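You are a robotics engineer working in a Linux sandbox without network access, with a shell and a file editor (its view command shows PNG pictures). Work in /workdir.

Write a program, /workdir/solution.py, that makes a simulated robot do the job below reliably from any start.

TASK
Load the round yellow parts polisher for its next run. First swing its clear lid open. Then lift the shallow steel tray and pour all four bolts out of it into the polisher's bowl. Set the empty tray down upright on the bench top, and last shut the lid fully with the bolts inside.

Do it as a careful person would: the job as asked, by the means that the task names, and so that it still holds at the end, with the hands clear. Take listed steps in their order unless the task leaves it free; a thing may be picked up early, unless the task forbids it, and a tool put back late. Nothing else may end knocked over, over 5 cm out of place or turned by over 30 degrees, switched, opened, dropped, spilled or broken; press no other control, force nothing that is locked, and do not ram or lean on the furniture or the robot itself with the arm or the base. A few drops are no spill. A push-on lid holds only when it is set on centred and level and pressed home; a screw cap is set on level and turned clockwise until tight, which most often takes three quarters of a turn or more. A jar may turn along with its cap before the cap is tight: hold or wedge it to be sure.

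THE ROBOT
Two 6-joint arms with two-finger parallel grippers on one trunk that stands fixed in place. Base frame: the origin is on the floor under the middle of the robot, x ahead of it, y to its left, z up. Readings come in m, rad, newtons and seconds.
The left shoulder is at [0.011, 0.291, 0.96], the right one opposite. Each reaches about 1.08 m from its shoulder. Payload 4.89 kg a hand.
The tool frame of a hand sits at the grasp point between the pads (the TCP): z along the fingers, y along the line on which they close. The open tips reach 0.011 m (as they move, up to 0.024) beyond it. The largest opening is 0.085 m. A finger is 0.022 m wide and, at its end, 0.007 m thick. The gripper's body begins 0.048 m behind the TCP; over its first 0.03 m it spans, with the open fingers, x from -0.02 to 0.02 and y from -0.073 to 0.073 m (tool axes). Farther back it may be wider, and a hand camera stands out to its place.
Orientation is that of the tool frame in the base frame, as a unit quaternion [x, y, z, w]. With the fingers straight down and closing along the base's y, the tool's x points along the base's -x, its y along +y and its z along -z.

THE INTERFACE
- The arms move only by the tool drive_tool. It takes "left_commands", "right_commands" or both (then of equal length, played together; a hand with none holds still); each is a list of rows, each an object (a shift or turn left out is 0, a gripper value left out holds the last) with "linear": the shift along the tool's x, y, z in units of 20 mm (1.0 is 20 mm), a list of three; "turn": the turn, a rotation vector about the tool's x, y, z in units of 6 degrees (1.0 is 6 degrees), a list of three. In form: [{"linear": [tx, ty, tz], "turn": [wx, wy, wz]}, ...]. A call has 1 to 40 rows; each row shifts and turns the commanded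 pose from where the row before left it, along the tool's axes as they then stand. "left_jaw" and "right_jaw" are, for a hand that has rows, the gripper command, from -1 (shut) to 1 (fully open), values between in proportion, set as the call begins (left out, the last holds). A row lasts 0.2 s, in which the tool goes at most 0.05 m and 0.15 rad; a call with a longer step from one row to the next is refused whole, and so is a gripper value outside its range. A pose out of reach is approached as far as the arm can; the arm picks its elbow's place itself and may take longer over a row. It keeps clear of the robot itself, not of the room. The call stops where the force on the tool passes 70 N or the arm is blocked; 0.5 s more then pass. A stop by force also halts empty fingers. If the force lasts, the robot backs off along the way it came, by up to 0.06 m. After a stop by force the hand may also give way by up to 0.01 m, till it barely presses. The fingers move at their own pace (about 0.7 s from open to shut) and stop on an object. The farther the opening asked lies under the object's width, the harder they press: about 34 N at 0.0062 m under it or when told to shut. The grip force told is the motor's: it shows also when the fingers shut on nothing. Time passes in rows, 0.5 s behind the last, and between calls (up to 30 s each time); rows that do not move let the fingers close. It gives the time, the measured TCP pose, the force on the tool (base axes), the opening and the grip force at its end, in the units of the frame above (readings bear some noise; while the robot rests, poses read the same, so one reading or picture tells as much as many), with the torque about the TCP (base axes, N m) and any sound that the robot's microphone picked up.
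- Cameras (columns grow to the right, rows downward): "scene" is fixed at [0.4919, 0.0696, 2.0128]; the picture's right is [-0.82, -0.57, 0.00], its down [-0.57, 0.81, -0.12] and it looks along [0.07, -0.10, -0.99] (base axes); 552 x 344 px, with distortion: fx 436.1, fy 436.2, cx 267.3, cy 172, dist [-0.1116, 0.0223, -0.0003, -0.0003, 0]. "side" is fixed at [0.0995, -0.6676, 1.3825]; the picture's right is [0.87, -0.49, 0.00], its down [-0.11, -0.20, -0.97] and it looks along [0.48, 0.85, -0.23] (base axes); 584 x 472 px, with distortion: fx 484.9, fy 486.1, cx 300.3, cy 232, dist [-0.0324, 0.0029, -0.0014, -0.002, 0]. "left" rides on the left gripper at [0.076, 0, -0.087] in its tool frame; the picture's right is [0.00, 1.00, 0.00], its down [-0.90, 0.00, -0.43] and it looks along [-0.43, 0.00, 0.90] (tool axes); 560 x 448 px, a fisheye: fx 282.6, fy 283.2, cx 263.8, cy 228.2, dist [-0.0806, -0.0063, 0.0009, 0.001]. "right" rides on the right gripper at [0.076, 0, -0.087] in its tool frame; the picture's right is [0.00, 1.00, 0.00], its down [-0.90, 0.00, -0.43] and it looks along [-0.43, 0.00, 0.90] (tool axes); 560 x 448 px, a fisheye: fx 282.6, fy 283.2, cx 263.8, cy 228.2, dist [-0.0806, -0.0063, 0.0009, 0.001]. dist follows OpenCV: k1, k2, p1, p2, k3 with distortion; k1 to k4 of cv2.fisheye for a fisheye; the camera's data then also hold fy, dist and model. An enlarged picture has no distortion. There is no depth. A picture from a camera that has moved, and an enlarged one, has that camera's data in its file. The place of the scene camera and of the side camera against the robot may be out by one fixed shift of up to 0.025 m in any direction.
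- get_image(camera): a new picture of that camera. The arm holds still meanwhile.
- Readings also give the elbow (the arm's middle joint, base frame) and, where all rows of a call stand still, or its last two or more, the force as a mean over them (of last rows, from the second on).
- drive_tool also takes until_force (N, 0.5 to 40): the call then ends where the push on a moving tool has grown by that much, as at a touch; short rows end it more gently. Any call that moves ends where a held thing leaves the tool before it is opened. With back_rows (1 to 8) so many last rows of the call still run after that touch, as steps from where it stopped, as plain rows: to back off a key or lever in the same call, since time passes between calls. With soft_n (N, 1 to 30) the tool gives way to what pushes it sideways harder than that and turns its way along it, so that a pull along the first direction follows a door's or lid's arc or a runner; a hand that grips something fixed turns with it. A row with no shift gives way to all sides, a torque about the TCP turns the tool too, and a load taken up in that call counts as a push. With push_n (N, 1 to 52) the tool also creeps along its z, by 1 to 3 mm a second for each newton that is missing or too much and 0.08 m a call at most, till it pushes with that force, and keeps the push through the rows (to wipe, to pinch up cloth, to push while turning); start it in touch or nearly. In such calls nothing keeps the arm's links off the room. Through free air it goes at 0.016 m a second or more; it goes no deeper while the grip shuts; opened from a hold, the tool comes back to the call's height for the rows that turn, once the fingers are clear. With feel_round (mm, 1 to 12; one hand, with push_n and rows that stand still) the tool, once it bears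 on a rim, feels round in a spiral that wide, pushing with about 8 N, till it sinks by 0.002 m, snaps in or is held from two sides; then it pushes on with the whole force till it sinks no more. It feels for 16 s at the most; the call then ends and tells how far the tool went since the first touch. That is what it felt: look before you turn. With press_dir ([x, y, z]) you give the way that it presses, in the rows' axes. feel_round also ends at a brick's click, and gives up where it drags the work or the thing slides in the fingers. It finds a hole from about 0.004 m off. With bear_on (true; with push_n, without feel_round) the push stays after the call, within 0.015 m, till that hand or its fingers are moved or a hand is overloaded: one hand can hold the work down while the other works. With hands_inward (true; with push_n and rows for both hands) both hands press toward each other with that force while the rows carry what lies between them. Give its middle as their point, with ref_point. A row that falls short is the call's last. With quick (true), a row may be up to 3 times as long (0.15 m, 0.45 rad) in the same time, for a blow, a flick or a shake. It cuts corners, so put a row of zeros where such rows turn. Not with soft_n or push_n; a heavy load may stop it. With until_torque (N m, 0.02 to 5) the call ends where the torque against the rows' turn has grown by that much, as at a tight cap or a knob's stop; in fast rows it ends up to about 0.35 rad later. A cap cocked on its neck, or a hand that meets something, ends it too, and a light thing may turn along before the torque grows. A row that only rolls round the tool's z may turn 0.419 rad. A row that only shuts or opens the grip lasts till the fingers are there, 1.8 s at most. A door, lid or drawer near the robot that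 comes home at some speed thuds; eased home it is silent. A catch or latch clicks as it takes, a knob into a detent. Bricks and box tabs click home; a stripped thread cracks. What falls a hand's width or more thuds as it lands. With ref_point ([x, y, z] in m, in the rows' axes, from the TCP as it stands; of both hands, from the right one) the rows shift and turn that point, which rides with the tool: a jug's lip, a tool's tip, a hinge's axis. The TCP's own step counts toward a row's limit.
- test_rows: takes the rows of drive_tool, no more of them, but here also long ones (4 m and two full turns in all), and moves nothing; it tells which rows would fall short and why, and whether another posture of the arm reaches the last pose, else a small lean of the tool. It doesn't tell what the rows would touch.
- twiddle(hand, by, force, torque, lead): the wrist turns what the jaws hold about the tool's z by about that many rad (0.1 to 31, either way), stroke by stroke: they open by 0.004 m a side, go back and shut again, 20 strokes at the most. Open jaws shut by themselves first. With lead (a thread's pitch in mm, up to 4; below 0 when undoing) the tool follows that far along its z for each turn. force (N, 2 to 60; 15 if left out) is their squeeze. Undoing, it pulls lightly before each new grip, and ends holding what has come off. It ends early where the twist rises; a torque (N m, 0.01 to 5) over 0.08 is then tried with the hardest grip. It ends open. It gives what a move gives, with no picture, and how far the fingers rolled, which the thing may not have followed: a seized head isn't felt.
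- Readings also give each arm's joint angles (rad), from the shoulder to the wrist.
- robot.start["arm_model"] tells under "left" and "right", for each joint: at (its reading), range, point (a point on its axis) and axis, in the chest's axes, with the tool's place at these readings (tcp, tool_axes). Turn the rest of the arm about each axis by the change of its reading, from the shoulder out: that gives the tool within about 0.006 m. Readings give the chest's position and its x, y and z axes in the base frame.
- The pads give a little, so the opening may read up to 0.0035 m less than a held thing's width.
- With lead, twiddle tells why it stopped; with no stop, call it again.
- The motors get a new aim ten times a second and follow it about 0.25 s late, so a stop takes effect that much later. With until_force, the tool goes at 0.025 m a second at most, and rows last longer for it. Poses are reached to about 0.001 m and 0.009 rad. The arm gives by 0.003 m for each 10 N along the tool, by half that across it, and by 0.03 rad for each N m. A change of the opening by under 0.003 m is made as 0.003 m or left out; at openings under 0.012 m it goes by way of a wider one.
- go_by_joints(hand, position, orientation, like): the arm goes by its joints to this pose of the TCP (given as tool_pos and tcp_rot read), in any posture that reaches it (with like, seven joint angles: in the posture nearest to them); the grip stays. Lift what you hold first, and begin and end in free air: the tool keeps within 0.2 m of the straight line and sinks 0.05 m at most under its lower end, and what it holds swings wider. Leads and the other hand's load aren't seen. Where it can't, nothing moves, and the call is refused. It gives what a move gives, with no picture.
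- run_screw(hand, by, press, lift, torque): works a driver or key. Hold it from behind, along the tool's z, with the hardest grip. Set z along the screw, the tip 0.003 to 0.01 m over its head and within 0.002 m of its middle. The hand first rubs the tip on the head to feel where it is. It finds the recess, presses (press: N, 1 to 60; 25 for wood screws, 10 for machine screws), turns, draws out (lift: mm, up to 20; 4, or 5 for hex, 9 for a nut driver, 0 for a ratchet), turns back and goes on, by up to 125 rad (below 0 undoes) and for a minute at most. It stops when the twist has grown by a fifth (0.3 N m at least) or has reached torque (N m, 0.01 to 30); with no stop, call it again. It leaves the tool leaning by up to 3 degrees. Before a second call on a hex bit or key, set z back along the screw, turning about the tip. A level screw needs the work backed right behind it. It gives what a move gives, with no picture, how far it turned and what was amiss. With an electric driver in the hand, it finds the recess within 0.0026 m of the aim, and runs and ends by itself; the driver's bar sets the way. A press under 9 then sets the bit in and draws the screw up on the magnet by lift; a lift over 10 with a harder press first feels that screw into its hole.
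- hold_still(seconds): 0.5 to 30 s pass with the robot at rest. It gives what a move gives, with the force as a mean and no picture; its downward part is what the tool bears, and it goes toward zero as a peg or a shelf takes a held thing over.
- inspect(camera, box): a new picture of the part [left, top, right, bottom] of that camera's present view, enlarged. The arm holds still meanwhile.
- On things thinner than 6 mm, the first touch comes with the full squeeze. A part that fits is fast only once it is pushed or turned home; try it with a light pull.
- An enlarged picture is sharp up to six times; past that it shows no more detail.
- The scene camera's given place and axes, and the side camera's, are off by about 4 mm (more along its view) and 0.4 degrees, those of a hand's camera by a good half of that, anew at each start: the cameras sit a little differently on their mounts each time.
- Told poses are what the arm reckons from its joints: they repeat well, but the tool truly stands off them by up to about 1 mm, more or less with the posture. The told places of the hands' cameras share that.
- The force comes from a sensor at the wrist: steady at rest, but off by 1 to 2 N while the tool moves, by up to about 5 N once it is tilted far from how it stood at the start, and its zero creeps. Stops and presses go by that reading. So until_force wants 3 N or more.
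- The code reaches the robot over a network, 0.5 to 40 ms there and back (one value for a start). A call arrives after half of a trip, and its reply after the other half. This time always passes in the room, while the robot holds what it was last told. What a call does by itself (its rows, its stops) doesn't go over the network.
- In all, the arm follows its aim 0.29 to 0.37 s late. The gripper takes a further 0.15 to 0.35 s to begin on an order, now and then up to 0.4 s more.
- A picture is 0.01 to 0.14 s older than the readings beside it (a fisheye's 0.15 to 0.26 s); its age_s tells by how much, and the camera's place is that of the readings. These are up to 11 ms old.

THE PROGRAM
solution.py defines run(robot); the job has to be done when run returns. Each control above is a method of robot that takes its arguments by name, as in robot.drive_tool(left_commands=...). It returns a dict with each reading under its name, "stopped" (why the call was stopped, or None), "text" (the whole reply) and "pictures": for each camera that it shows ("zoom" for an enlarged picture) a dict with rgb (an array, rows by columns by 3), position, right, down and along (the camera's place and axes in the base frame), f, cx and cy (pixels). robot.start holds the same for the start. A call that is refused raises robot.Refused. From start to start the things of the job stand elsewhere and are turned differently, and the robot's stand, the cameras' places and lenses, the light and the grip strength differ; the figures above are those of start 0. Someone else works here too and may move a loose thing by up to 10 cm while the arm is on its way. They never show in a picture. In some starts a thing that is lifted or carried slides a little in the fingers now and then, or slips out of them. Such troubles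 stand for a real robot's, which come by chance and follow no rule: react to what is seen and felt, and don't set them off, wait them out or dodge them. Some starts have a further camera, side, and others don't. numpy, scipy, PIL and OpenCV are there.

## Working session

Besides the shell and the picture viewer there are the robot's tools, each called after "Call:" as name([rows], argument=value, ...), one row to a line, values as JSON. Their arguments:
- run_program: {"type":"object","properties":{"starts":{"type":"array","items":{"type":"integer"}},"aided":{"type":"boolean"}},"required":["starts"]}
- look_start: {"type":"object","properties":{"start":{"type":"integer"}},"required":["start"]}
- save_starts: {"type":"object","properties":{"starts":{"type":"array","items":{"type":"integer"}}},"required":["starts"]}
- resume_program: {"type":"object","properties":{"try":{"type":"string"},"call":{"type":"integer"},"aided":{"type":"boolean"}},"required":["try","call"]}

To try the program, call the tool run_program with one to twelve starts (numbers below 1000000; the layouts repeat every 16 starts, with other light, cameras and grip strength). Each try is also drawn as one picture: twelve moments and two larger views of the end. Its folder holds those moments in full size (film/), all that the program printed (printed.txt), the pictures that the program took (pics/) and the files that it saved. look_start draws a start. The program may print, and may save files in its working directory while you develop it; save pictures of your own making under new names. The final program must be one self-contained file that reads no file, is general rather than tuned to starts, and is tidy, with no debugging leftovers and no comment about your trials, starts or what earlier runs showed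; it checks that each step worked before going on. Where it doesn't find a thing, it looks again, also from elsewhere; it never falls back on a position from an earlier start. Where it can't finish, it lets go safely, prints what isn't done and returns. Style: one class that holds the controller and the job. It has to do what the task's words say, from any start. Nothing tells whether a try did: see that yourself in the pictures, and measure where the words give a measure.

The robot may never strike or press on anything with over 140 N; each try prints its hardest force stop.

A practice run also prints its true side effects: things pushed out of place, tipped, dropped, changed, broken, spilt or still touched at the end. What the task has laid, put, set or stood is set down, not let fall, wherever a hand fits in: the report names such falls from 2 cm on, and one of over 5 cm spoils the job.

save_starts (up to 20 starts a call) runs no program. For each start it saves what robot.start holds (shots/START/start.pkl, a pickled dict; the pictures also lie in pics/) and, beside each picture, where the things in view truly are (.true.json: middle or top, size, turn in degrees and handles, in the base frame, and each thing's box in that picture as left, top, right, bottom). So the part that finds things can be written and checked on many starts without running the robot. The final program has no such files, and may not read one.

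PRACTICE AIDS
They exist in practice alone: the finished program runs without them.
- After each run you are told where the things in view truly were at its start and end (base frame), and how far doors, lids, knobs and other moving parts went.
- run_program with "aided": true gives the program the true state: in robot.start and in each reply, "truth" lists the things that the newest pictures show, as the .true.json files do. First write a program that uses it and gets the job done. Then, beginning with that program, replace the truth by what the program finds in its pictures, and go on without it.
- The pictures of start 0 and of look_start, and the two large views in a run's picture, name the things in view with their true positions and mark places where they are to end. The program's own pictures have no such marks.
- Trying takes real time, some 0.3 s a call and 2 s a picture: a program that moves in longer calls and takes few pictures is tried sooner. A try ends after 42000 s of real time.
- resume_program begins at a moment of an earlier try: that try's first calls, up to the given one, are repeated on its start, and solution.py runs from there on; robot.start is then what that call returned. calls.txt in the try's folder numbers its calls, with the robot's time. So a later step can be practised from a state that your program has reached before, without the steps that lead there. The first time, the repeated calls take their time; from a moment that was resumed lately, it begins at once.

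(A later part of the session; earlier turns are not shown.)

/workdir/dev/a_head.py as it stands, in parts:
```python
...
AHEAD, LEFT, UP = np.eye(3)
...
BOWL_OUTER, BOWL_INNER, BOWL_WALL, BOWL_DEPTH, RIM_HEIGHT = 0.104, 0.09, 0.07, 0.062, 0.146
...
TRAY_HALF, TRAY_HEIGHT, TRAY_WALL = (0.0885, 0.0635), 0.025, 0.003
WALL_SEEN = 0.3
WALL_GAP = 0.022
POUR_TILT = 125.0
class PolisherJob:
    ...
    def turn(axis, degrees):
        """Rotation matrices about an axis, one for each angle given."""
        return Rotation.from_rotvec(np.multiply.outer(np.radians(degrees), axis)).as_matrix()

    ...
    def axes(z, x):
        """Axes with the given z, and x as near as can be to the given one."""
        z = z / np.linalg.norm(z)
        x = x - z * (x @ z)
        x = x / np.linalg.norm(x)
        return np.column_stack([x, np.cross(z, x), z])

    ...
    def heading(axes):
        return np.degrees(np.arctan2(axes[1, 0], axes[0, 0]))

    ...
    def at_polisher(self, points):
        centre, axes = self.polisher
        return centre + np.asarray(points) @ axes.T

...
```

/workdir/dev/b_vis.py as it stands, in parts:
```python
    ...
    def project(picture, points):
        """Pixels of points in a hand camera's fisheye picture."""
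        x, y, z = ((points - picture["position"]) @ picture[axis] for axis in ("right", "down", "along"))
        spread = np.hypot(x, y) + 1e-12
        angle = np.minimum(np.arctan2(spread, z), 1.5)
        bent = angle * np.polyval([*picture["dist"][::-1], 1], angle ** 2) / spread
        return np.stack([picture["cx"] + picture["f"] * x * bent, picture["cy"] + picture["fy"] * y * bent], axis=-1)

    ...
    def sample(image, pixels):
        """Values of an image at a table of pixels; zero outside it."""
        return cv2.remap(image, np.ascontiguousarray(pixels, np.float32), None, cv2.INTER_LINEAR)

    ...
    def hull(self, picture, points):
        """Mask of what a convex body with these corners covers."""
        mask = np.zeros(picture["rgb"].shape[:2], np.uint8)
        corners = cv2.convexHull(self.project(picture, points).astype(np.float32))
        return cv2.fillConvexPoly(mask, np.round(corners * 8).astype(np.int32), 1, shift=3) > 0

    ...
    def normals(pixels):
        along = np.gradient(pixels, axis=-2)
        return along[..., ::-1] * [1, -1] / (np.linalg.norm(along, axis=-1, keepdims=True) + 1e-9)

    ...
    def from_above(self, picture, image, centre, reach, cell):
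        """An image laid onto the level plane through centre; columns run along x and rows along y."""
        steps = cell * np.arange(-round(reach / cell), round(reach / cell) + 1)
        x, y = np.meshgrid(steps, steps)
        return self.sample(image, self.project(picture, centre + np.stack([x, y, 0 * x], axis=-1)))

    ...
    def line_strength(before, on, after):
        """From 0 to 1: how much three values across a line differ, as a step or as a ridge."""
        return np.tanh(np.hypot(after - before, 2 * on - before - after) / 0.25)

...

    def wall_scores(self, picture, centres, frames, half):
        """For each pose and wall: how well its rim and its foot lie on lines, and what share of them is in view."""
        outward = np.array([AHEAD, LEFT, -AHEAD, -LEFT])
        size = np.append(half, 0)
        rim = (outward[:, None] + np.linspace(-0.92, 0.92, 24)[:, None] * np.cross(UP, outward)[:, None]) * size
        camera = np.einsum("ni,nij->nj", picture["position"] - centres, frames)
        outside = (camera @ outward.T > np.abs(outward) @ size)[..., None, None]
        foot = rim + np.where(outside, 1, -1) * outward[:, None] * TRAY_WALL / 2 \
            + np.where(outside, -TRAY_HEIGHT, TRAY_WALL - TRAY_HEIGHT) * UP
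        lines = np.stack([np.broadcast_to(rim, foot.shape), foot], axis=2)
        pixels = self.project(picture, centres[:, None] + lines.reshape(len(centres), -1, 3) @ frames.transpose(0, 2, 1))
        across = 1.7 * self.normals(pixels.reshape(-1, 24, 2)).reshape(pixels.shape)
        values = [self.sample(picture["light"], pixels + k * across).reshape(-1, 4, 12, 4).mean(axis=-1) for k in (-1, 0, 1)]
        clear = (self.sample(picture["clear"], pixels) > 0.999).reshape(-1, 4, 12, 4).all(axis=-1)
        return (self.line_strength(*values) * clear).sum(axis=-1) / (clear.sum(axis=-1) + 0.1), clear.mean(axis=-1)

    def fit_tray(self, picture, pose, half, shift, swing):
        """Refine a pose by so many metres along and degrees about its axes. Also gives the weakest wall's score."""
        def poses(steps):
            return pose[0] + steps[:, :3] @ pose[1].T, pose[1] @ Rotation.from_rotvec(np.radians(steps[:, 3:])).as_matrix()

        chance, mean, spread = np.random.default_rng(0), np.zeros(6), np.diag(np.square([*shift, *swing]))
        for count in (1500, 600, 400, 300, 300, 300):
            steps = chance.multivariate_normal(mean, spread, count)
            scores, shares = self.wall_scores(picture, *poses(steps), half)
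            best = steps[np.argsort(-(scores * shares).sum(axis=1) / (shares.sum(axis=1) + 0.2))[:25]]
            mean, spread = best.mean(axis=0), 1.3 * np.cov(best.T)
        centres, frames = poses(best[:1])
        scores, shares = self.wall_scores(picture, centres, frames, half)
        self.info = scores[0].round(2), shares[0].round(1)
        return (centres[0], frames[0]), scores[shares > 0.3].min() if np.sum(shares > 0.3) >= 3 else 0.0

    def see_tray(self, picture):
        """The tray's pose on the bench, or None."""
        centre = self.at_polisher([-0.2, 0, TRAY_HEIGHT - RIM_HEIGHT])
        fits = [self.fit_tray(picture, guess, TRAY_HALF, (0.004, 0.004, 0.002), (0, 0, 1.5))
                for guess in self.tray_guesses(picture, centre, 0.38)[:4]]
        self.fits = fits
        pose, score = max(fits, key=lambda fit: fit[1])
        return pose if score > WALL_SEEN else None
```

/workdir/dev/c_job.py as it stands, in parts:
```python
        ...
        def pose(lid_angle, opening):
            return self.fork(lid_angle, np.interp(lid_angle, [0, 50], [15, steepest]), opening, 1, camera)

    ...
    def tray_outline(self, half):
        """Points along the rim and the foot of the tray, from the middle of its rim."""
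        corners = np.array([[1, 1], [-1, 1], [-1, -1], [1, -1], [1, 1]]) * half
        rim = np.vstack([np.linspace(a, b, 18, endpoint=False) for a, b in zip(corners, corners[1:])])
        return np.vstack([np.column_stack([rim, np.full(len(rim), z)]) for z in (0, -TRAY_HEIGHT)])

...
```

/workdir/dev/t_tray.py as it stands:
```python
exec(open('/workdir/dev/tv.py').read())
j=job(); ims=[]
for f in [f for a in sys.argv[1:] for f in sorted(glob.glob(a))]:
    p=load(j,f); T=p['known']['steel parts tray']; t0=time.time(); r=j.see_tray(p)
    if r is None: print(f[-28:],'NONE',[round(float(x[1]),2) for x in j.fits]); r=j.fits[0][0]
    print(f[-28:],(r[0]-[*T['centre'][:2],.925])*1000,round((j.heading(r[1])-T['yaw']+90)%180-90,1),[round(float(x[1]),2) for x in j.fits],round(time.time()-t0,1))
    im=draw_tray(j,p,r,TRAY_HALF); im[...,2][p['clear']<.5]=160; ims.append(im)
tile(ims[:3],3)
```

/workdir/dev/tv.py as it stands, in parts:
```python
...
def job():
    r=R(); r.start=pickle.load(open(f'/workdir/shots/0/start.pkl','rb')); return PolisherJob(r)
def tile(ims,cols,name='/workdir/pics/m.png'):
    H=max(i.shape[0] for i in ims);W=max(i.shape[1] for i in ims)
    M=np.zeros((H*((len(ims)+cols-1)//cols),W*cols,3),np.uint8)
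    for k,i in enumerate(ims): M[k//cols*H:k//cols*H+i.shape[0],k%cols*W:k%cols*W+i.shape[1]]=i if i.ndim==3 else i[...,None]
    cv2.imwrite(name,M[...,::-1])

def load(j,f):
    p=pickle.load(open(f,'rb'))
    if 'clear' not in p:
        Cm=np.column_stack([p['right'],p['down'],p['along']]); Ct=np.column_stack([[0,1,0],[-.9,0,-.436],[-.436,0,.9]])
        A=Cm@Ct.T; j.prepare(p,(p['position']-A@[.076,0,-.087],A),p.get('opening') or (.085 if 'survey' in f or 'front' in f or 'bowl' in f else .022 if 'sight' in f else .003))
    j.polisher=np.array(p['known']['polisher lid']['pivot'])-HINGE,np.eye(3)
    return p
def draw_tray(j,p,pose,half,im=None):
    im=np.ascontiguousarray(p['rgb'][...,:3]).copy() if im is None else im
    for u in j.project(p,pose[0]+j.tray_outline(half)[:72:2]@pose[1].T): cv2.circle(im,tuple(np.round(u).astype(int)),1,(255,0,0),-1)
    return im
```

```bash
cd /workdir/dev && cat > t_sight.py <<'E'
exec(open('/workdir/dev/tv.py').read())
j=job(); ims=[]; rg=np.random.default_rng(1)
for d in sorted(glob.glob(sys.argv[1])):
  plan=pickle.load(open(glob.glob(d+'/*lifted.pkl')[0],'rb')); held=plan['held']; plan=plan['plan']
  for f in sorted(glob.glob(d+'/*sight.pkl')):
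    p=load(j,f); T=p['known']['steel parts tray']
    A=max([j.turn(UP,T['yaw']+90.*k) for k in range(4)],key=lambda A:A[:,0]@held[1][:,0]); C=np.array([*T['centre'][:2],.925])
    o=[]
    for k in range(3):
        g=C+rg.normal(0,[.004,.004,.003]),A@j.turn(UP,rg.normal(0,1.))
        r,s=j.fit_tray(p,g,plan['half'],(.005,.005,.003),(0,0,1.5)); o.append(f"{(r[0]-C)@A*1000} {j.heading(A.T@r[1]):.1f} s{s:.2f}")
    bad=[j.fit_tray(p,(C+A@[x,y,0],A),plan['half'],(.005,.005,.003),(0,0,1.5))[1] for x,y in ((.03,0),(-.03,0),(0,.03),(0,-.03),(.06,0),(-.06,0))]
    print(f[-14:],*o,'bad',round(max(bad),2),sep=' | ')
    ims.append(draw_tray(j,p,r,plan['half']))
tile(ims[2::3],3)
E
python3 t_sight.py '/workdir/runs/006_start*'
```

```text
0/04_sight.pkl | [-2.4  0.9 -6.7] 0.3 s0.91 | [-2.4  1.  -6.7] 0.3 s0.91 | [-2.6  1.  -6.4] 0.3 s0.91 | bad | 0.81
0/05_sight.pkl | [-1.4 -0.6 -8.7] 0.4 s0.91 | [-2.1  0.9 -7.4] 0.4 s0.91 | [-2.1  0.9 -7.3] 0.4 s0.91 | bad | 0.91
0/06_sight.pkl | [ -6.4 -14.2   0.4] 1.2 s0.00 | [-3.   0.8 -6. ] 0.6 s0.91 | [-1.4 -0.6 -8.6] 0.6 s0.91 | bad | 0.52
2/04_sight.pkl | [ 0.8  1.4 -1.4] 0.4 s0.66 | [ 0.8  1.4 -1.7] 0.4 s0.66 | [ 0.8  1.5 -1.7] 0.5 s0.67 | bad | 0.55
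2/05_sight.pkl | [ 1.   0.7 -0.5] 0.4 s0.63 | [ 0.8  0.7 -0.2] 0.5 s0.63 | [ 0.9  0.7 -0.4] 0.4 s0.63 | bad | 0.57
2/06_sight.pkl | [1.2 0.7 0.3] 0.5 s0.68 | [1.1 0.7 0.5] 0.6 s0.69 | [1.1 0.7 0.5] 0.6 s0.69 | bad | 0.67
3/04_sight.pkl | [ 4.   1.5 -3.5] -0.5 s0.82 | [ 4.2  1.5 -4. ] -0.6 s0.83 | [ 4.3  1.5 -4. ] -0.5 s0.83 | bad | 0.51
3/05_sight.pkl | [ 4.   1.3 -3. ] -0.3 s0.88 | [ 4.   1.3 -3. ] -0.2 s0.88 | [ 4.   1.3 -3.1] -0.3 s0.88 | bad | 0.52
3/06_sight.pkl | [ 4.3  0.5 -3.8] 0.4 s0.78 | [ 4.3  0.4 -3.8] 0.4 s0.78 | [ 4.5  0.4 -3.9] 0.3 s0.78 | bad | 0.52
4/04_sight.pkl | [ 0.9  2.6 -4.7] 0.6 s0.80 | [ 1.9  1.  -7.3] 0.6 s0.81 | [ 1.9  1.1 -6.9] 0.6 s0.81 | bad | 0.8
4/05_sight.pkl | [ 2.2  1.  -6.4] 0.5 s0.85 | [ 2.2  1.  -6.4] 0.5 s0.85 | [ 2.3  1.  -6.5] 0.5 s0.85 | bad | 0.86
4/06_sight.pkl | [ 1.6  1.4 -5.1] 1.1 s0.79 | [ 1.5  1.4 -5.2] 1.1 s0.79 | [ 1.6  1.4 -5.1] 1.1 s0.79 | bad | 0.76
5/04_sight.pkl | [ 1.2  2.1 -0.2] -0.3 s0.85 | [1.2 2.1 0. ] -0.3 s0.85 | [ 1.4  2.1 -0.6] -0.3 s0.85 | bad | 0.84
5/05_sight.pkl | [ 1.9  1.2 -0.1] 0.1 s0.83 | [ 1.9  1.2 -0.1] 0.1 s0.83 | [1.8 1.3 0. ] 0.1 s0.83 | bad | 0.77
5/06_sight.pkl | [1.8 1.2 0.3] 0.1 s0.74 | [1.7 1.2 0.4] 0.1 s0.74 | [1.7 1.2 0.4] 0.0 s0.74 | bad | 0.74
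6/04_sight.pkl | [ 2.7 -2.8 -6.7] -0.1 s0.85 | [ 2.7 -2.8 -6.8] -0.1 s0.85 | [ 2.5 -2.7 -6.7] -0.0 s0.84 | bad | 0.85
6/05_sight.pkl | [ 2.7 -3.3 -6. ] -0.3 s0.85 | [ 2.7 -3.4 -6.1] -0.3 s0.85 | [ 2.8 -3.4 -6. ] -0.2 s0.85 | bad | 0.54
6/06_sight.pkl | [ 3.6 -4.1 -6.3] 0.6 s0.78 | [ 3.6 -4.1 -6.3] 0.5 s0.77 | [ 3.6 -4.  -6.2] 0.5 s0.77 | bad | 0.7
```

```bash
cd /workdir/dev && python3 - <<'E'
s=open('b_vis.py').read()
a=s.index('    def wall_scores('); b=s.index('    def see_tray(')
s=s[:a]+'''    def wall_scores(self, picture, centres, frames, half):
        """For each pose and wall: how well the edges of its rim and its foot lie on lines, and how much is in view."""
        outward, size = np.array([AHEAD, LEFT, -AHEAD, -LEFT]), np.append(half, 0)
        rim = (outward[:, None] + np.linspace(-0.92, 0.92, 24)[:, None] * np.cross(UP, outward)[:, None]) * size
        outer, inner = rim + outward[:, None] * TRAY_WALL / 2, rim - outward[:, None] * TRAY_WALL / 2
        camera = np.einsum("ni,nij->nj", picture["position"] - centres, frames)
        foot = np.where((camera @ outward.T > np.abs(outward) @ size)[..., None, None],
                        outer - TRAY_HEIGHT * UP, inner - (TRAY_HEIGHT - TRAY_WALL) * UP)
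        lines = np.stack(np.broadcast_arrays(outer, inner, foot), axis=2).reshape(len(centres), -1, 3)
        pixels = self.project(picture, centres[:, None] + lines @ frames.transpose(0, 2, 1))
        across = ACROSS * self.normals(pixels.reshape(-1, 24, 2)).reshape(pixels.shape)
        pieces = len(centres), 4, -1, 4
        values = [self.sample(picture["light"], pixels + k * across).reshape(pieces).mean(axis=-1) for k in (-1, 0, 1)]
        clear = (self.sample(picture["clear"], pixels) > 0.999).reshape(pieces).all(axis=-1)
        return (self.line_strength(*values) * clear).sum(axis=-1) / (clear.sum(axis=-1) + 0.1), clear.mean(axis=-1)

    def fit_tray(self, picture, pose, half, shift, swing):
        """Refine a pose by about so many metres along and degrees about its axes.

        Also gives the score of the weakest wall in view.
        """
        def poses(steps):
            swings = Rotation.from_rotvec(np.radians(steps[:, 3:])).as_matrix()
            return pose[0] + steps[:, :3] @ pose[1].T, pose[1] @ swings

        def ranked(steps):
            scores, shares = self.wall_scores(picture, *poses(steps), half)
            merit = (np.sqrt(scores) * np.minimum(shares, 0.4)).sum(axis=1) / np.minimum(shares + 0.01, 0.4).sum(axis=1)
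            return steps[np.argsort(0.004 * np.sum((steps / (spread + 1e-9)) ** 2, axis=1) - merit)]

        chance, spread = np.random.default_rng(0), np.array([*shift, *swing])
        steps = ranked(chance.normal(0, 1.3 * spread, (2000, 6)))
        for kept, scale in ((60, 0.4), (40, 0.3), (20, 0.2), (10, 0.15), (5, 0.1), (3, 0.05)):
            tried = np.resize(steps[:kept], (500, 6)) + chance.normal(0, scale * spread, (500, 6))
            steps = ranked(np.vstack([steps[:kept], tried]))
        centres, frames = poses(steps[:1])
        scores, shares = self.wall_scores(picture, centres, frames, half)
        return (centres[0], frames[0]), scores[shares > 0.2].min() if np.sum(shares > 0.2) >= 3 else 0.0

'''+s[b:]
open('b_vis.py','w').write(s)
h=open('a_head.py').read()
h=h.replace('WALL_SEEN = 0.3','WALL_SEEN = 0.3\nACROSS = 1.3')
open('a_head.py','w').write(h)
t=open('t_sight.py').read()
t=t.replace("bad=[j.fit_tray(p,(C+A@[x,y,0],A),plan['half'],(.005,.005,.003),(0,0,1.5))[1] for","bad=[j.fit_tray(p,(C+A@[x,y,0],A),plan['half'],(.005,.005,.003),(0,0,1.5)) for").replace("round(max(bad),2)","round(max([0]+[s for r,s in bad if np.linalg.norm(r[0]-C)>.01]),2)")
open('t_sight.py','w').write(t)
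E
python3 t_sight.py '/workdir/runs/006_start*';  python3 t_tray.py '/workdir/runs/006*/*survey.pkl'
```

```text
0/04_sight.pkl | [-2.6  1.2 -5.5] 0.6 s0.74 | [-2.2  1.2 -6. ] 0.4 s0.73 | [-2.6  1.3 -5.4] 0.7 s0.73 | bad | 0.54
0/05_sight.pkl | [-0.7 -0.6 -7.9] 0.4 s0.77 | [-0.3 -0.6 -8.5] 0.4 s0.77 | [-2.8  2.6 -3.6] 0.3 s0.72 | bad | 0.5
0/06_sight.pkl | [-0.7 -0.7 -8.1] 0.4 s0.74 | [-3.1  2.4 -4. ] 0.3 s0.75 | [-2.9  2.3 -4.3] 0.4 s0.76 | bad | 0.5
2/04_sight.pkl | [ 0.1 -0.9  1.4] 0.6 s0.49 | [ 0.2 -0.9  1.4] 0.6 s0.49 | [ 0.2 -0.9  1.3] 0.6 s0.49 | bad | 0.44
2/05_sight.pkl | [ 0.  -0.9  1.8] 0.6 s0.53 | [-0.2 -1.   2.4] 0.4 s0.53 | [ 2.1  1.7 -2.5] 0.7 s0.54 | bad | 0.45
2/06_sight.pkl | [ 0.2 -1.2  2. ] 0.6 s0.62 | [ 0.2 -1.3  2.2] 0.6 s0.62 | [-0.  -1.4  2.3] 0.5 s0.61 | bad | 0.46
3/04_sight.pkl | [ 2.3  1.7 -0.8] 0.3 s0.63 | [ 2.3  1.6 -0.7] 0.3 s0.63 | [ 3.2  1.5 -2.1] -0.5 s0.62 | bad | 0.34
3/05_sight.pkl | [ 2.6  1.5 -1.1] -0.0 s0.64 | [ 2.2  1.6 -0.5] 0.2 s0.64 | [2.1 2.7 0. ] -0.8 s0.64 | bad | 0.37
3/06_sight.pkl | [ 3.9 -1.5 -3.5] 0.0 s0.62 | [ 3.1 -1.  -2.7] 0.5 s0.63 | [ 3.4 -0.2 -2.4] -0.6 s0.61 | bad | 0.36
4/04_sight.pkl | [ 1.1  0.9 -5.8] 0.3 s0.61 | [-1.3  3.7 -0.7] 0.1 s0.59 | [ 1.   0.9 -5.6] 0.4 s0.61 | bad | 0.35
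4/05_sight.pkl | [ 1.9  0.1 -5.7] 0.8 s0.66 | [ 2.   0.4 -5.2] 0.7 s0.67 | [ 1.4  0.7 -4.9] 0.5 s0.67 | bad | 0.41
4/06_sight.pkl | [ 0.1  0.7 -2.9] 0.1 s0.62 | [ 0.1  0.6 -3.1] 0.1 s0.63 | [ 0.   0.6 -3.1] 0.1 s0.63 | bad | 0.33
5/04_sight.pkl | [ 1.9  2.1 -2.2] -0.3 s0.78 | [ 1.6  2.1 -1.7] -0.4 s0.78 | [ 2.1  2.2 -2.5] -0.2 s0.77 | bad | 0.17
5/05_sight.pkl | [ 2.3  1.5 -1.8] 0.3 s0.77 | [ 2.4  1.4 -1.6] 0.3 s0.77 | [ 2.3  1.3 -1.2] 0.3 s0.77 | bad | 0.38
5/06_sight.pkl | [ 1.9  1.2 -0.5] 0.0 s0.62 | [ 2.2  1.2 -0.8] 0.1 s0.62 | [ 2.   1.2 -0.5] 0.1 s0.62 | bad | 0.37
6/04_sight.pkl | [ 1.8 -2.9 -4.6] 0.0 s0.63 | [ 1.7 -2.9 -4.4] -0.1 s0.63 | [ 1.6 -2.8 -4.1] -0.0 s0.63 | bad | 0.36
6/05_sight.pkl | [ 1.7 -3.7 -4.3] -0.3 s0.65 | [ 1.6 -3.6 -4.2] -0.3 s0.64 | [ 1.7 -3.7 -4.4] -0.2 s0.64 | bad | 0.47
6/06_sight.pkl | [ 2.5 -4.4 -4.2] 0.5 s0.60 | [ 2.  -3.4 -3.7] -0.4 s0.61 | [ 2.1 -3.4 -3.9] -0.3 s0.61 | bad | 0.37
uns/006_start0/03_survey.pkl [-1.2  0.1 -0.7] 0.8 [0.43, 0.44, 0.41, 0.4] 1.5
uns/006_start0/13_survey.pkl [ 2.3 -1.3 -0.2] 0.9 [0.55, 0.56, 0.55, 0.19] 1.5
uns/006_start2/03_survey.pkl [-2.2 -0.4 -0.4] 0.8 [0.36, 0.19, 0.36, 0.22] 1.5
uns/006_start2/13_survey.pkl [-2.6 -1.  -0.5] -0.2 [0.54, 0.54, 0.53, 0.53] 1.5
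uns/006_start3/03_survey.pkl [-2.9 -0.9  1.1] -0.1 [0.52, 0.51, 0.52, 0.5] 1.5
uns/006_start3/13_survey.pkl [-3.1 -0.7 -0.9] 0.6 [0.47, 0.46, 0.47, 0.42] 1.4
uns/006_start4/03_survey.pkl [ 3.5 -0.6 -0.7] 1.3 [0.47, 0.45, 0.48, 0.43] 1.6
uns/006_start4/13_survey.pkl [ 0.3  1.7 -1.3] 1.9 [0.42, 0.39, 0.42, 0.36] 1.5
uns/006_start5/03_survey.pkl [-2.3 -1.4  0.1] -1.8 [0.37, 0.39, 0.36, 0.38] 1.5
uns/006_start5/13_survey.pkl [-3.9 -1.  -1.6] 1.0 [0.35, 0.36, 0.33, 0.35] 1.5
uns/006_start6/03_survey.pkl [1.7 1.7 0. ] -0.1 [0.53, 0.54, 0.53, 0.5] 1.4
uns/006_start6/13_survey.pkl [ 2.9  1.9 -1. ] -0.7 [0.52, 0.53, 0.51, 0.51] 1.3
```

```bash
cd /workdir/dev && cat > t_hand.py <<'E'
exec(open('/workdir/dev/tv.py').read())
j=job(); ims=[]
for d in sorted(glob.glob(sys.argv[1])):
  for n in ('lifted','over','poured','level','back'):
    f=glob.glob(d+f'/*{n}.pkl')[0]
    p=load(j,f); T=p['known']['steel parts tray']; H=p['held']; half=p['plan']['half']
    true=(np.array(T['centre'])-(H[0]-.0125*H[1][:,2]))@H[1]
    r,s=j.fit_tray(p,H,half,(.004,.0015,.006),(1,2,.5))
    seen=(r[0]-.0125*r[1][:,2]-(H[0]-.0125*H[1][:,2]))@H[1]
    print(f[-20:],'true',true*1000,'err',(seen-true)*1000,np.degrees(Rotation.from_matrix(H[1].T@r[1]).as_rotvec()),T['tilt'],round(s,2))
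E
python3 t_hand.py '/workdir/runs/006_start*'
```

```text
start0/07_lifted.pkl true [ 0.5  0.9 -0.5] err [-0.3 -0.  -8.1] [0.6 0.8 0.1] 1 0.69
6_start0/08_over.pkl true [ 0.7  0.3 -1.5] err [-1.8  0.3 -5.8] [-0.1  0.   0.3] 1 0.7
start0/10_poured.pkl true [ 1.7  0.3 -1.8] err [-2.7 -0.4 -7.1] [0.1 0.5 0.3] 125 0.66
_start0/11_level.pkl true [ 0.7  0.3 -0.5] err [-2.7  0.7 -6.1] [ 0.4 -0.5  0.4] 1 0.72
6_start0/12_back.pkl true [ 0.   2.2 -1.5] err [-0.2 -0.7 -7.5] [0.4 0.6 0.2] 1 0.67
start2/07_lifted.pkl true [ 1.   0.  -0.5] err [-0.2 -1.1  2.4] [-0.4 -0.2  0.1] 1 0.6
6_start2/08_over.pkl true [ 1.7  0.7 -1.5] err [ 1.4 -1.4  0.9] [-0.6 -0.3  0. ] 1 0.63
start2/10_poured.pkl true [ 3.4 -1.1 -0.9] err [-0.8  1.1 -0.5] [ 0.1 -1.4 -0.1] 124 0.56
_start2/11_level.pkl true [  2.7   0.7 -12.5] err [ 0.2 -1.7  2. ] [-0.6  0.1  0.1] 2 0.69
6_start2/12_back.pkl true [  3.    0.1 -13.5] err [ 0.3 -1.6  1.2] [-0.7 -0.3  0.1] 2 0.55
start3/07_lifted.pkl true [ 0.8  0.5 -0.5] err [ 4.3 -1.  -3.7] [ 0.3 -0.6  0.2] 1 0.7
6_start3/08_over.pkl true [ 0.5  0.3 -1.5] err [ 2.5  0.4 -1.2] [ 0.1 -1.1  0.1] 1 0.69
start3/10_poured.pkl true [ 0.9  0.8 -0.4] err [ 4.7 -0.3 -4.7] [-0.2  0.4  0.2] 125 0.57
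_start3/11_level.pkl true [-0.5  1.3 -1.5] err [ 2.8 -0.7 -1. ] [ 0.1 -0.9 -0. ] 1 0.69
6_start3/12_back.pkl true [ 1.4 -0.3 -1.5] err [ 3.9 -0.4 -3.4] [ 0.5 -0.3  0.2] 1 0.67
start4/07_lifted.pkl true [-0.   0.  -1.5] err [ 1.4  0.7 -3.6] [0.5 0.7 0.2] 1 0.63
6_start4/08_over.pkl true [ 0.7  0.3 -1.5] err [ 0.1  1.2 -2.8] [ 0.1 -0.3  0.2] 1 0.67
start4/10_poured.pkl true [ 0.4  0.6 -0.1] err [-1.1 -0.5 -6.8] [ 0.2 -0.6  0.2] 125 0.56
_start4/11_level.pkl true [-0.3  0.3 -0.5] err [ 0.4  1.3 -2.9] [-0.1 -0.3  0.2] 1 0.65
6_start4/12_back.pkl true [ 0.5  1.3 -0.5] err [ 1.9  0.1 -4.1] [-0.2  0.5  0.6] 1 0.61
start5/07_lifted.pkl true [-0.8 -1.8 -1.5] err [ 2.3  1.6 -0.5] [-0.1  0.2  0. ] 1 0.71
6_start5/08_over.pkl true [-0.4 -0.9 -1.5] err [1.4 0.6 0.8] [-0.2 -0.4  0.2] 1 0.72
start5/10_poured.pkl true [-0.6  1.1  0.2] err [ 1.6  0.4 -0.5] [ 0.2 -1.1  0.1] 125 0.67
_start5/11_level.pkl true [-0.6 -1.9 -1.5] err [1.9 1.  0.1] [-0.3 -0.3  0.1] 1 0.7
6_start5/12_back.pkl true [ 0.1 -2.2 -1.5] err [ 1.7  1.5 -0.5] [-0.2  0.5  0. ] 1 0.73
start6/07_lifted.pkl true [ 0.5  1.3 -0.5] err [ 1.4 -1.6 -1.4] [-0.   0.   0.1] 1 0.55
6_start6/08_over.pkl true [ 0.7  2.3 -1.5] err [ 2.6 -4.3 -2.8] [-0.8  0.   0.1] 1 0.64
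start6/10_poured.pkl true [ 2.9 -2.1  1.5] err [-1.8  1.7 -2.8] [-0.4  0.8  0.1] 125 0.5
_start6/11_level.pkl true [ 2.7  1.3 -7.5] err [ 0.6 -3.1 -2. ] [-0.7 -1.  -0.1] 1 0.66
6_start6/12_back.pkl true [  3.1   0.4 -12.5] err [ 1.7 -0.3 -1.4] [-0.2  0.8  0.1] 2 0.56
```

```bash
cd /workdir/dev && cat > t_bowl.py <<'E'
exec(open('/workdir/dev/tv.py').read())
j=job(); ims=[]; ims2=[]
for f in sorted(glob.glob(sys.argv[1])):
    p=load(j,f); top=j.from_above(p,np.ascontiguousarray(p['rgb'][...,:3]),j.at_polisher([0,0,.004-BOWL_DEPTH]),.1,.00075)
    r,g,b=np.moveaxis(top.astype(np.float32),-1,0); c=(2*g-r-b)/(r+g+b+20)
    ims.append(top); ims2.append(np.clip(c*700+50,0,255).astype(np.uint8))
tile(ims+ims2,len(ims))
E
python3 t_bowl.py '/workdir/runs/006_start*/*bowl.pkl'
```

```text
(no output)
```

View /workdir/pics/m.png

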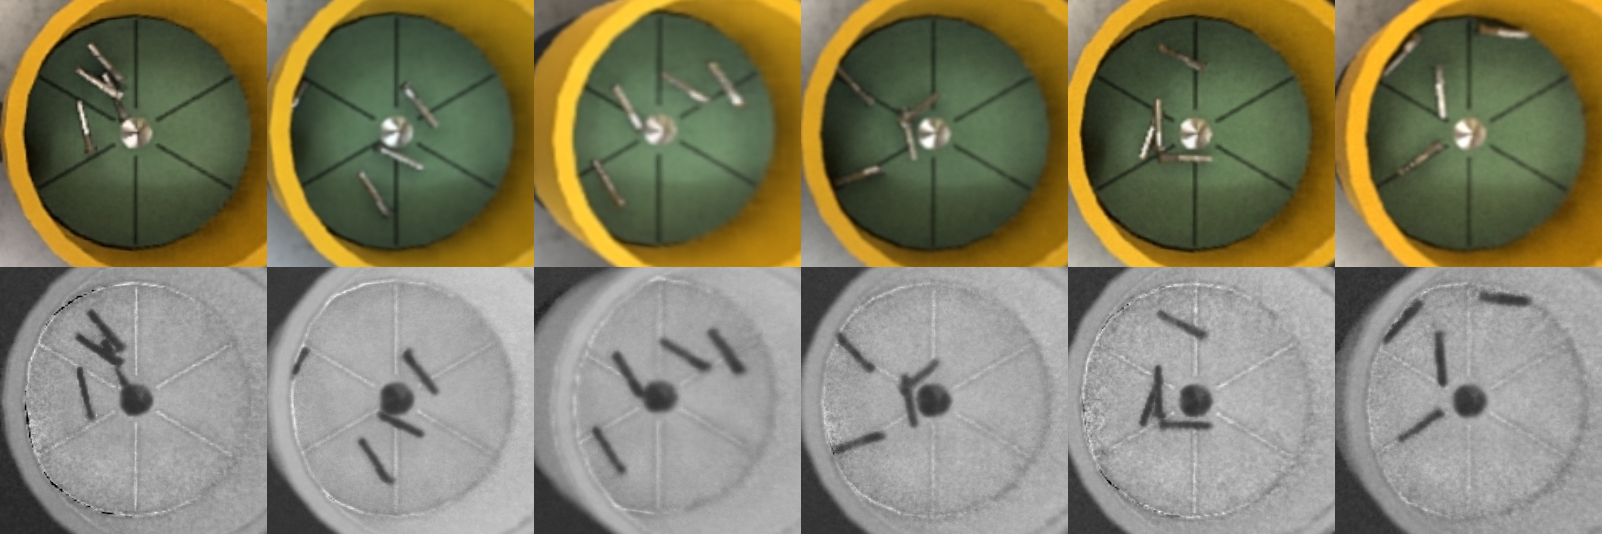

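```bash
cd /workdir/dev && cat > t_bench.py <<'E'
exec(open('/workdir/dev/tv.py').read())
j=job(); A=[];B=[];C=[]
for f in [f for a in sys.argv[1:] for f in sorted(glob.glob(a))]:
    p=load(j,f); c=j.at_polisher([-.2,0,-RIM_HEIGHT]); cell=.0015
    L=j.from_above(p,p['light'],c,.3,cell)[:,70:330]; top=j.from_above(p,np.ascontiguousarray(p['rgb'][...,:3]),c,.3,cell)[:,70:330]
    L8=np.clip((L-3)*96,0,255).astype(np.uint8)
    d=(L8.astype(np.float32)-cv2.medianBlur(L8,41))/96
    d2=(L8.astype(np.float32)-cv2.medianBlur(L8,11))/96
    A.append(top); B.append(np.clip(128+d*200,0,255).astype(np.uint8)); C.append(np.clip(cv2.blur(abs(d2),(5,5))*2000,0,255).astype(np.uint8))
tile(A+B+C,len(A))
E
python3 t_bench.py '/workdir/runs/006_start[02345]/03_survey.pkl' '/workdir/runs/006_start6/13_survey.pkl'
```

```text
(no output)
```

View /workdir/pics/m.png

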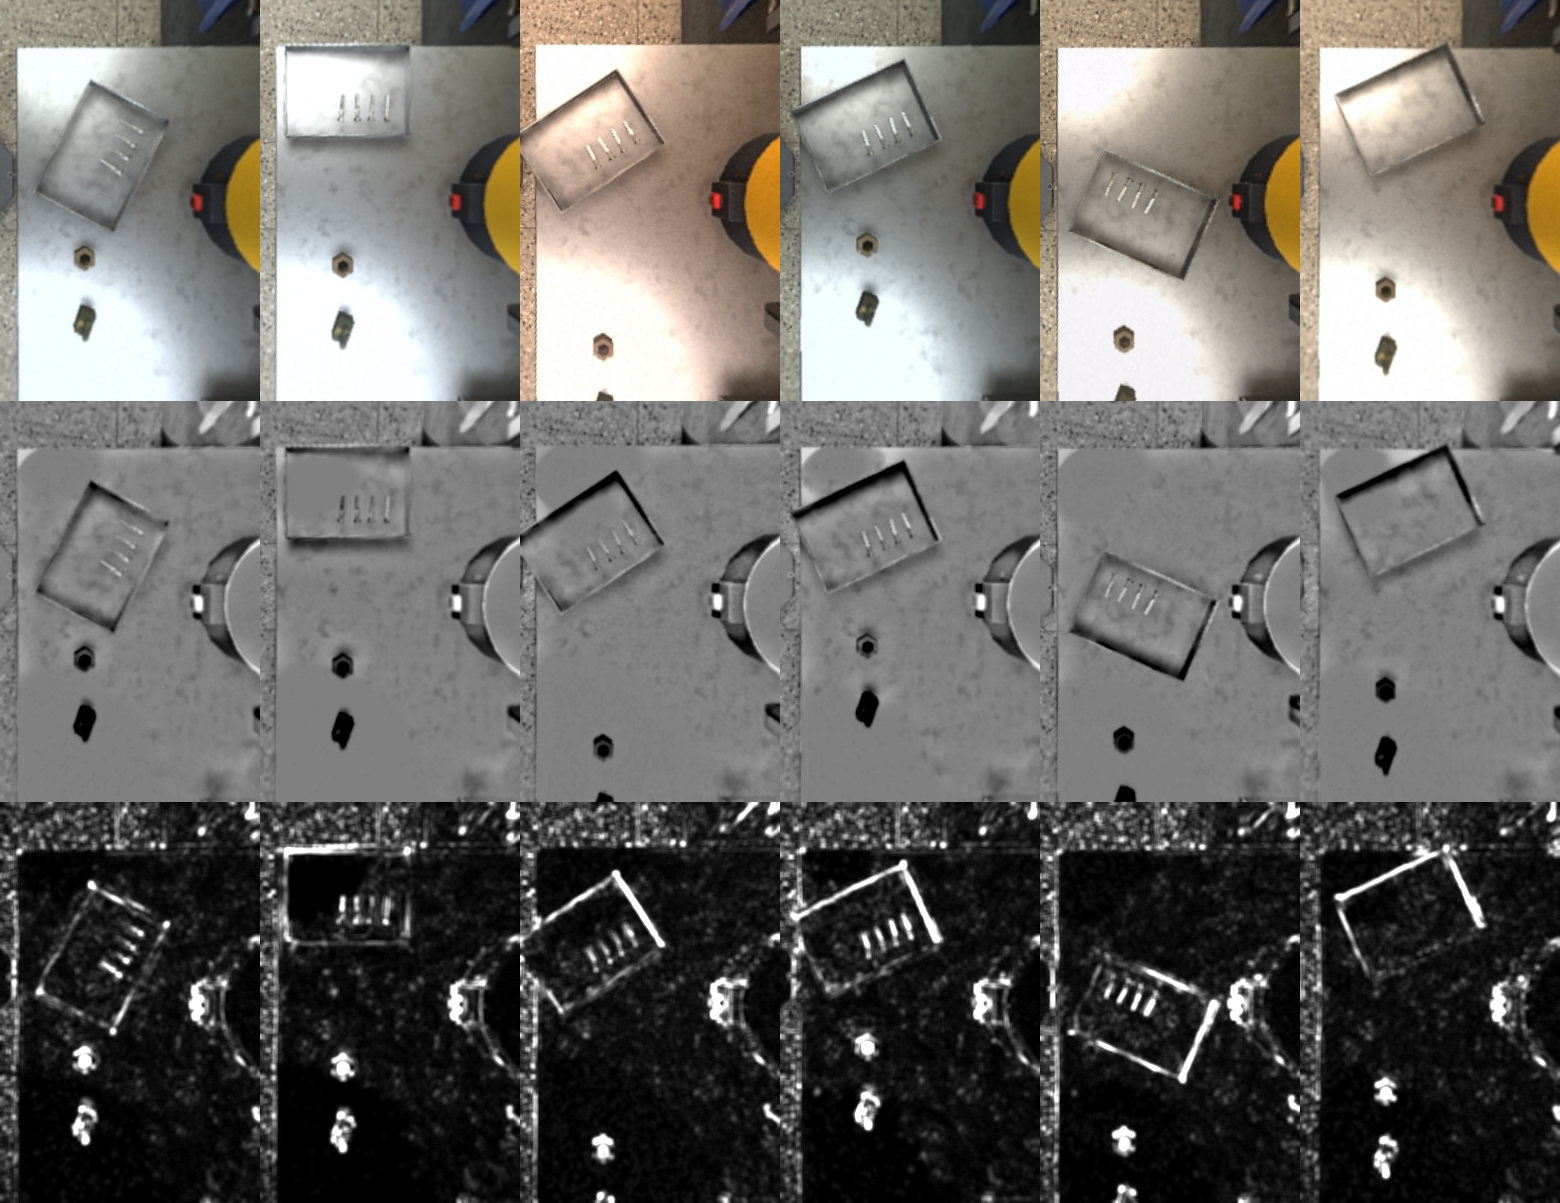

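```bash
cd /workdir/dev && cat > t_left.py <<'E'
exec(open('/workdir/dev/tv.py').read())
j=job(); ims=[]
for d in sorted(glob.glob(sys.argv[1])):
  o=[]
  for n in ('lifted','tipped','poured','level','back'):
    f=glob.glob(d+f'/*{n}.pkl')[0]
    p=load(j,f); H=p['held']; half=p['plan']['half']
    r,s=j.fit_tray(p,H,half,(.004,.0015,.006),(1,2,.5))
    pts=j.tray_outline(np.array(half)-.003)[72:]+[0,0,.005]
    m=j.hull(p,r[0]+pts@r[1].T)&(cv2.erode(p['clear'],np.ones((9,9)))>0)
    e=np.sqrt(np.maximum(cv2.cornerMinEigenVal(p['light'],5,ksize=3),0))
    o.append(f"{n} {[int(((e>t)&m).sum()) for t in (.02,.03,.04,.06)]}")
    if n in('tipped','poured') : ims.append((np.clip(e*3000,0,255)*(m*.7+.3)).astype(np.uint8)[60:330,60:500])
  print(d[-6:],*o)
tile(ims[:8],4)
E
python3 t_left.py '/workdir/runs/006_start*'
```

```text
start0 lifted [2824, 2310, 1939, 1349] tipped [1952, 1754, 1557, 1126] poured [181, 28, 10, 3] level [220, 87, 40, 17] back [178, 77, 36, 11]
start2 lifted [4153, 3264, 2609, 1755] tipped [1821, 1666, 1515, 1178] poured [100, 39, 21, 7] level [169, 93, 49, 14] back [150, 74, 43, 13]
start3 lifted [3564, 2940, 2438, 1692] tipped [2323, 1968, 1637, 1052] poured [93, 30, 8, 0] level [142, 55, 19, 4] back [140, 68, 30, 8]
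start4 lifted [3152, 2459, 1928, 1155] tipped [1913, 1487, 1179, 774] poured [251, 31, 15, 2] level [184, 67, 33, 14] back [160, 78, 51, 29]
start5 lifted [1019, 685, 566, 432] tipped [959, 518, 417, 326] poured [1027, 143, 54, 14] level [312, 82, 54, 22] back [399, 90, 31, 10]
start6 lifted [1631, 1192, 947, 653] tipped [1840, 1591, 1405, 944] poured [931, 107, 32, 10] level [304, 96, 39, 2] back [397, 116, 56, 29]
```

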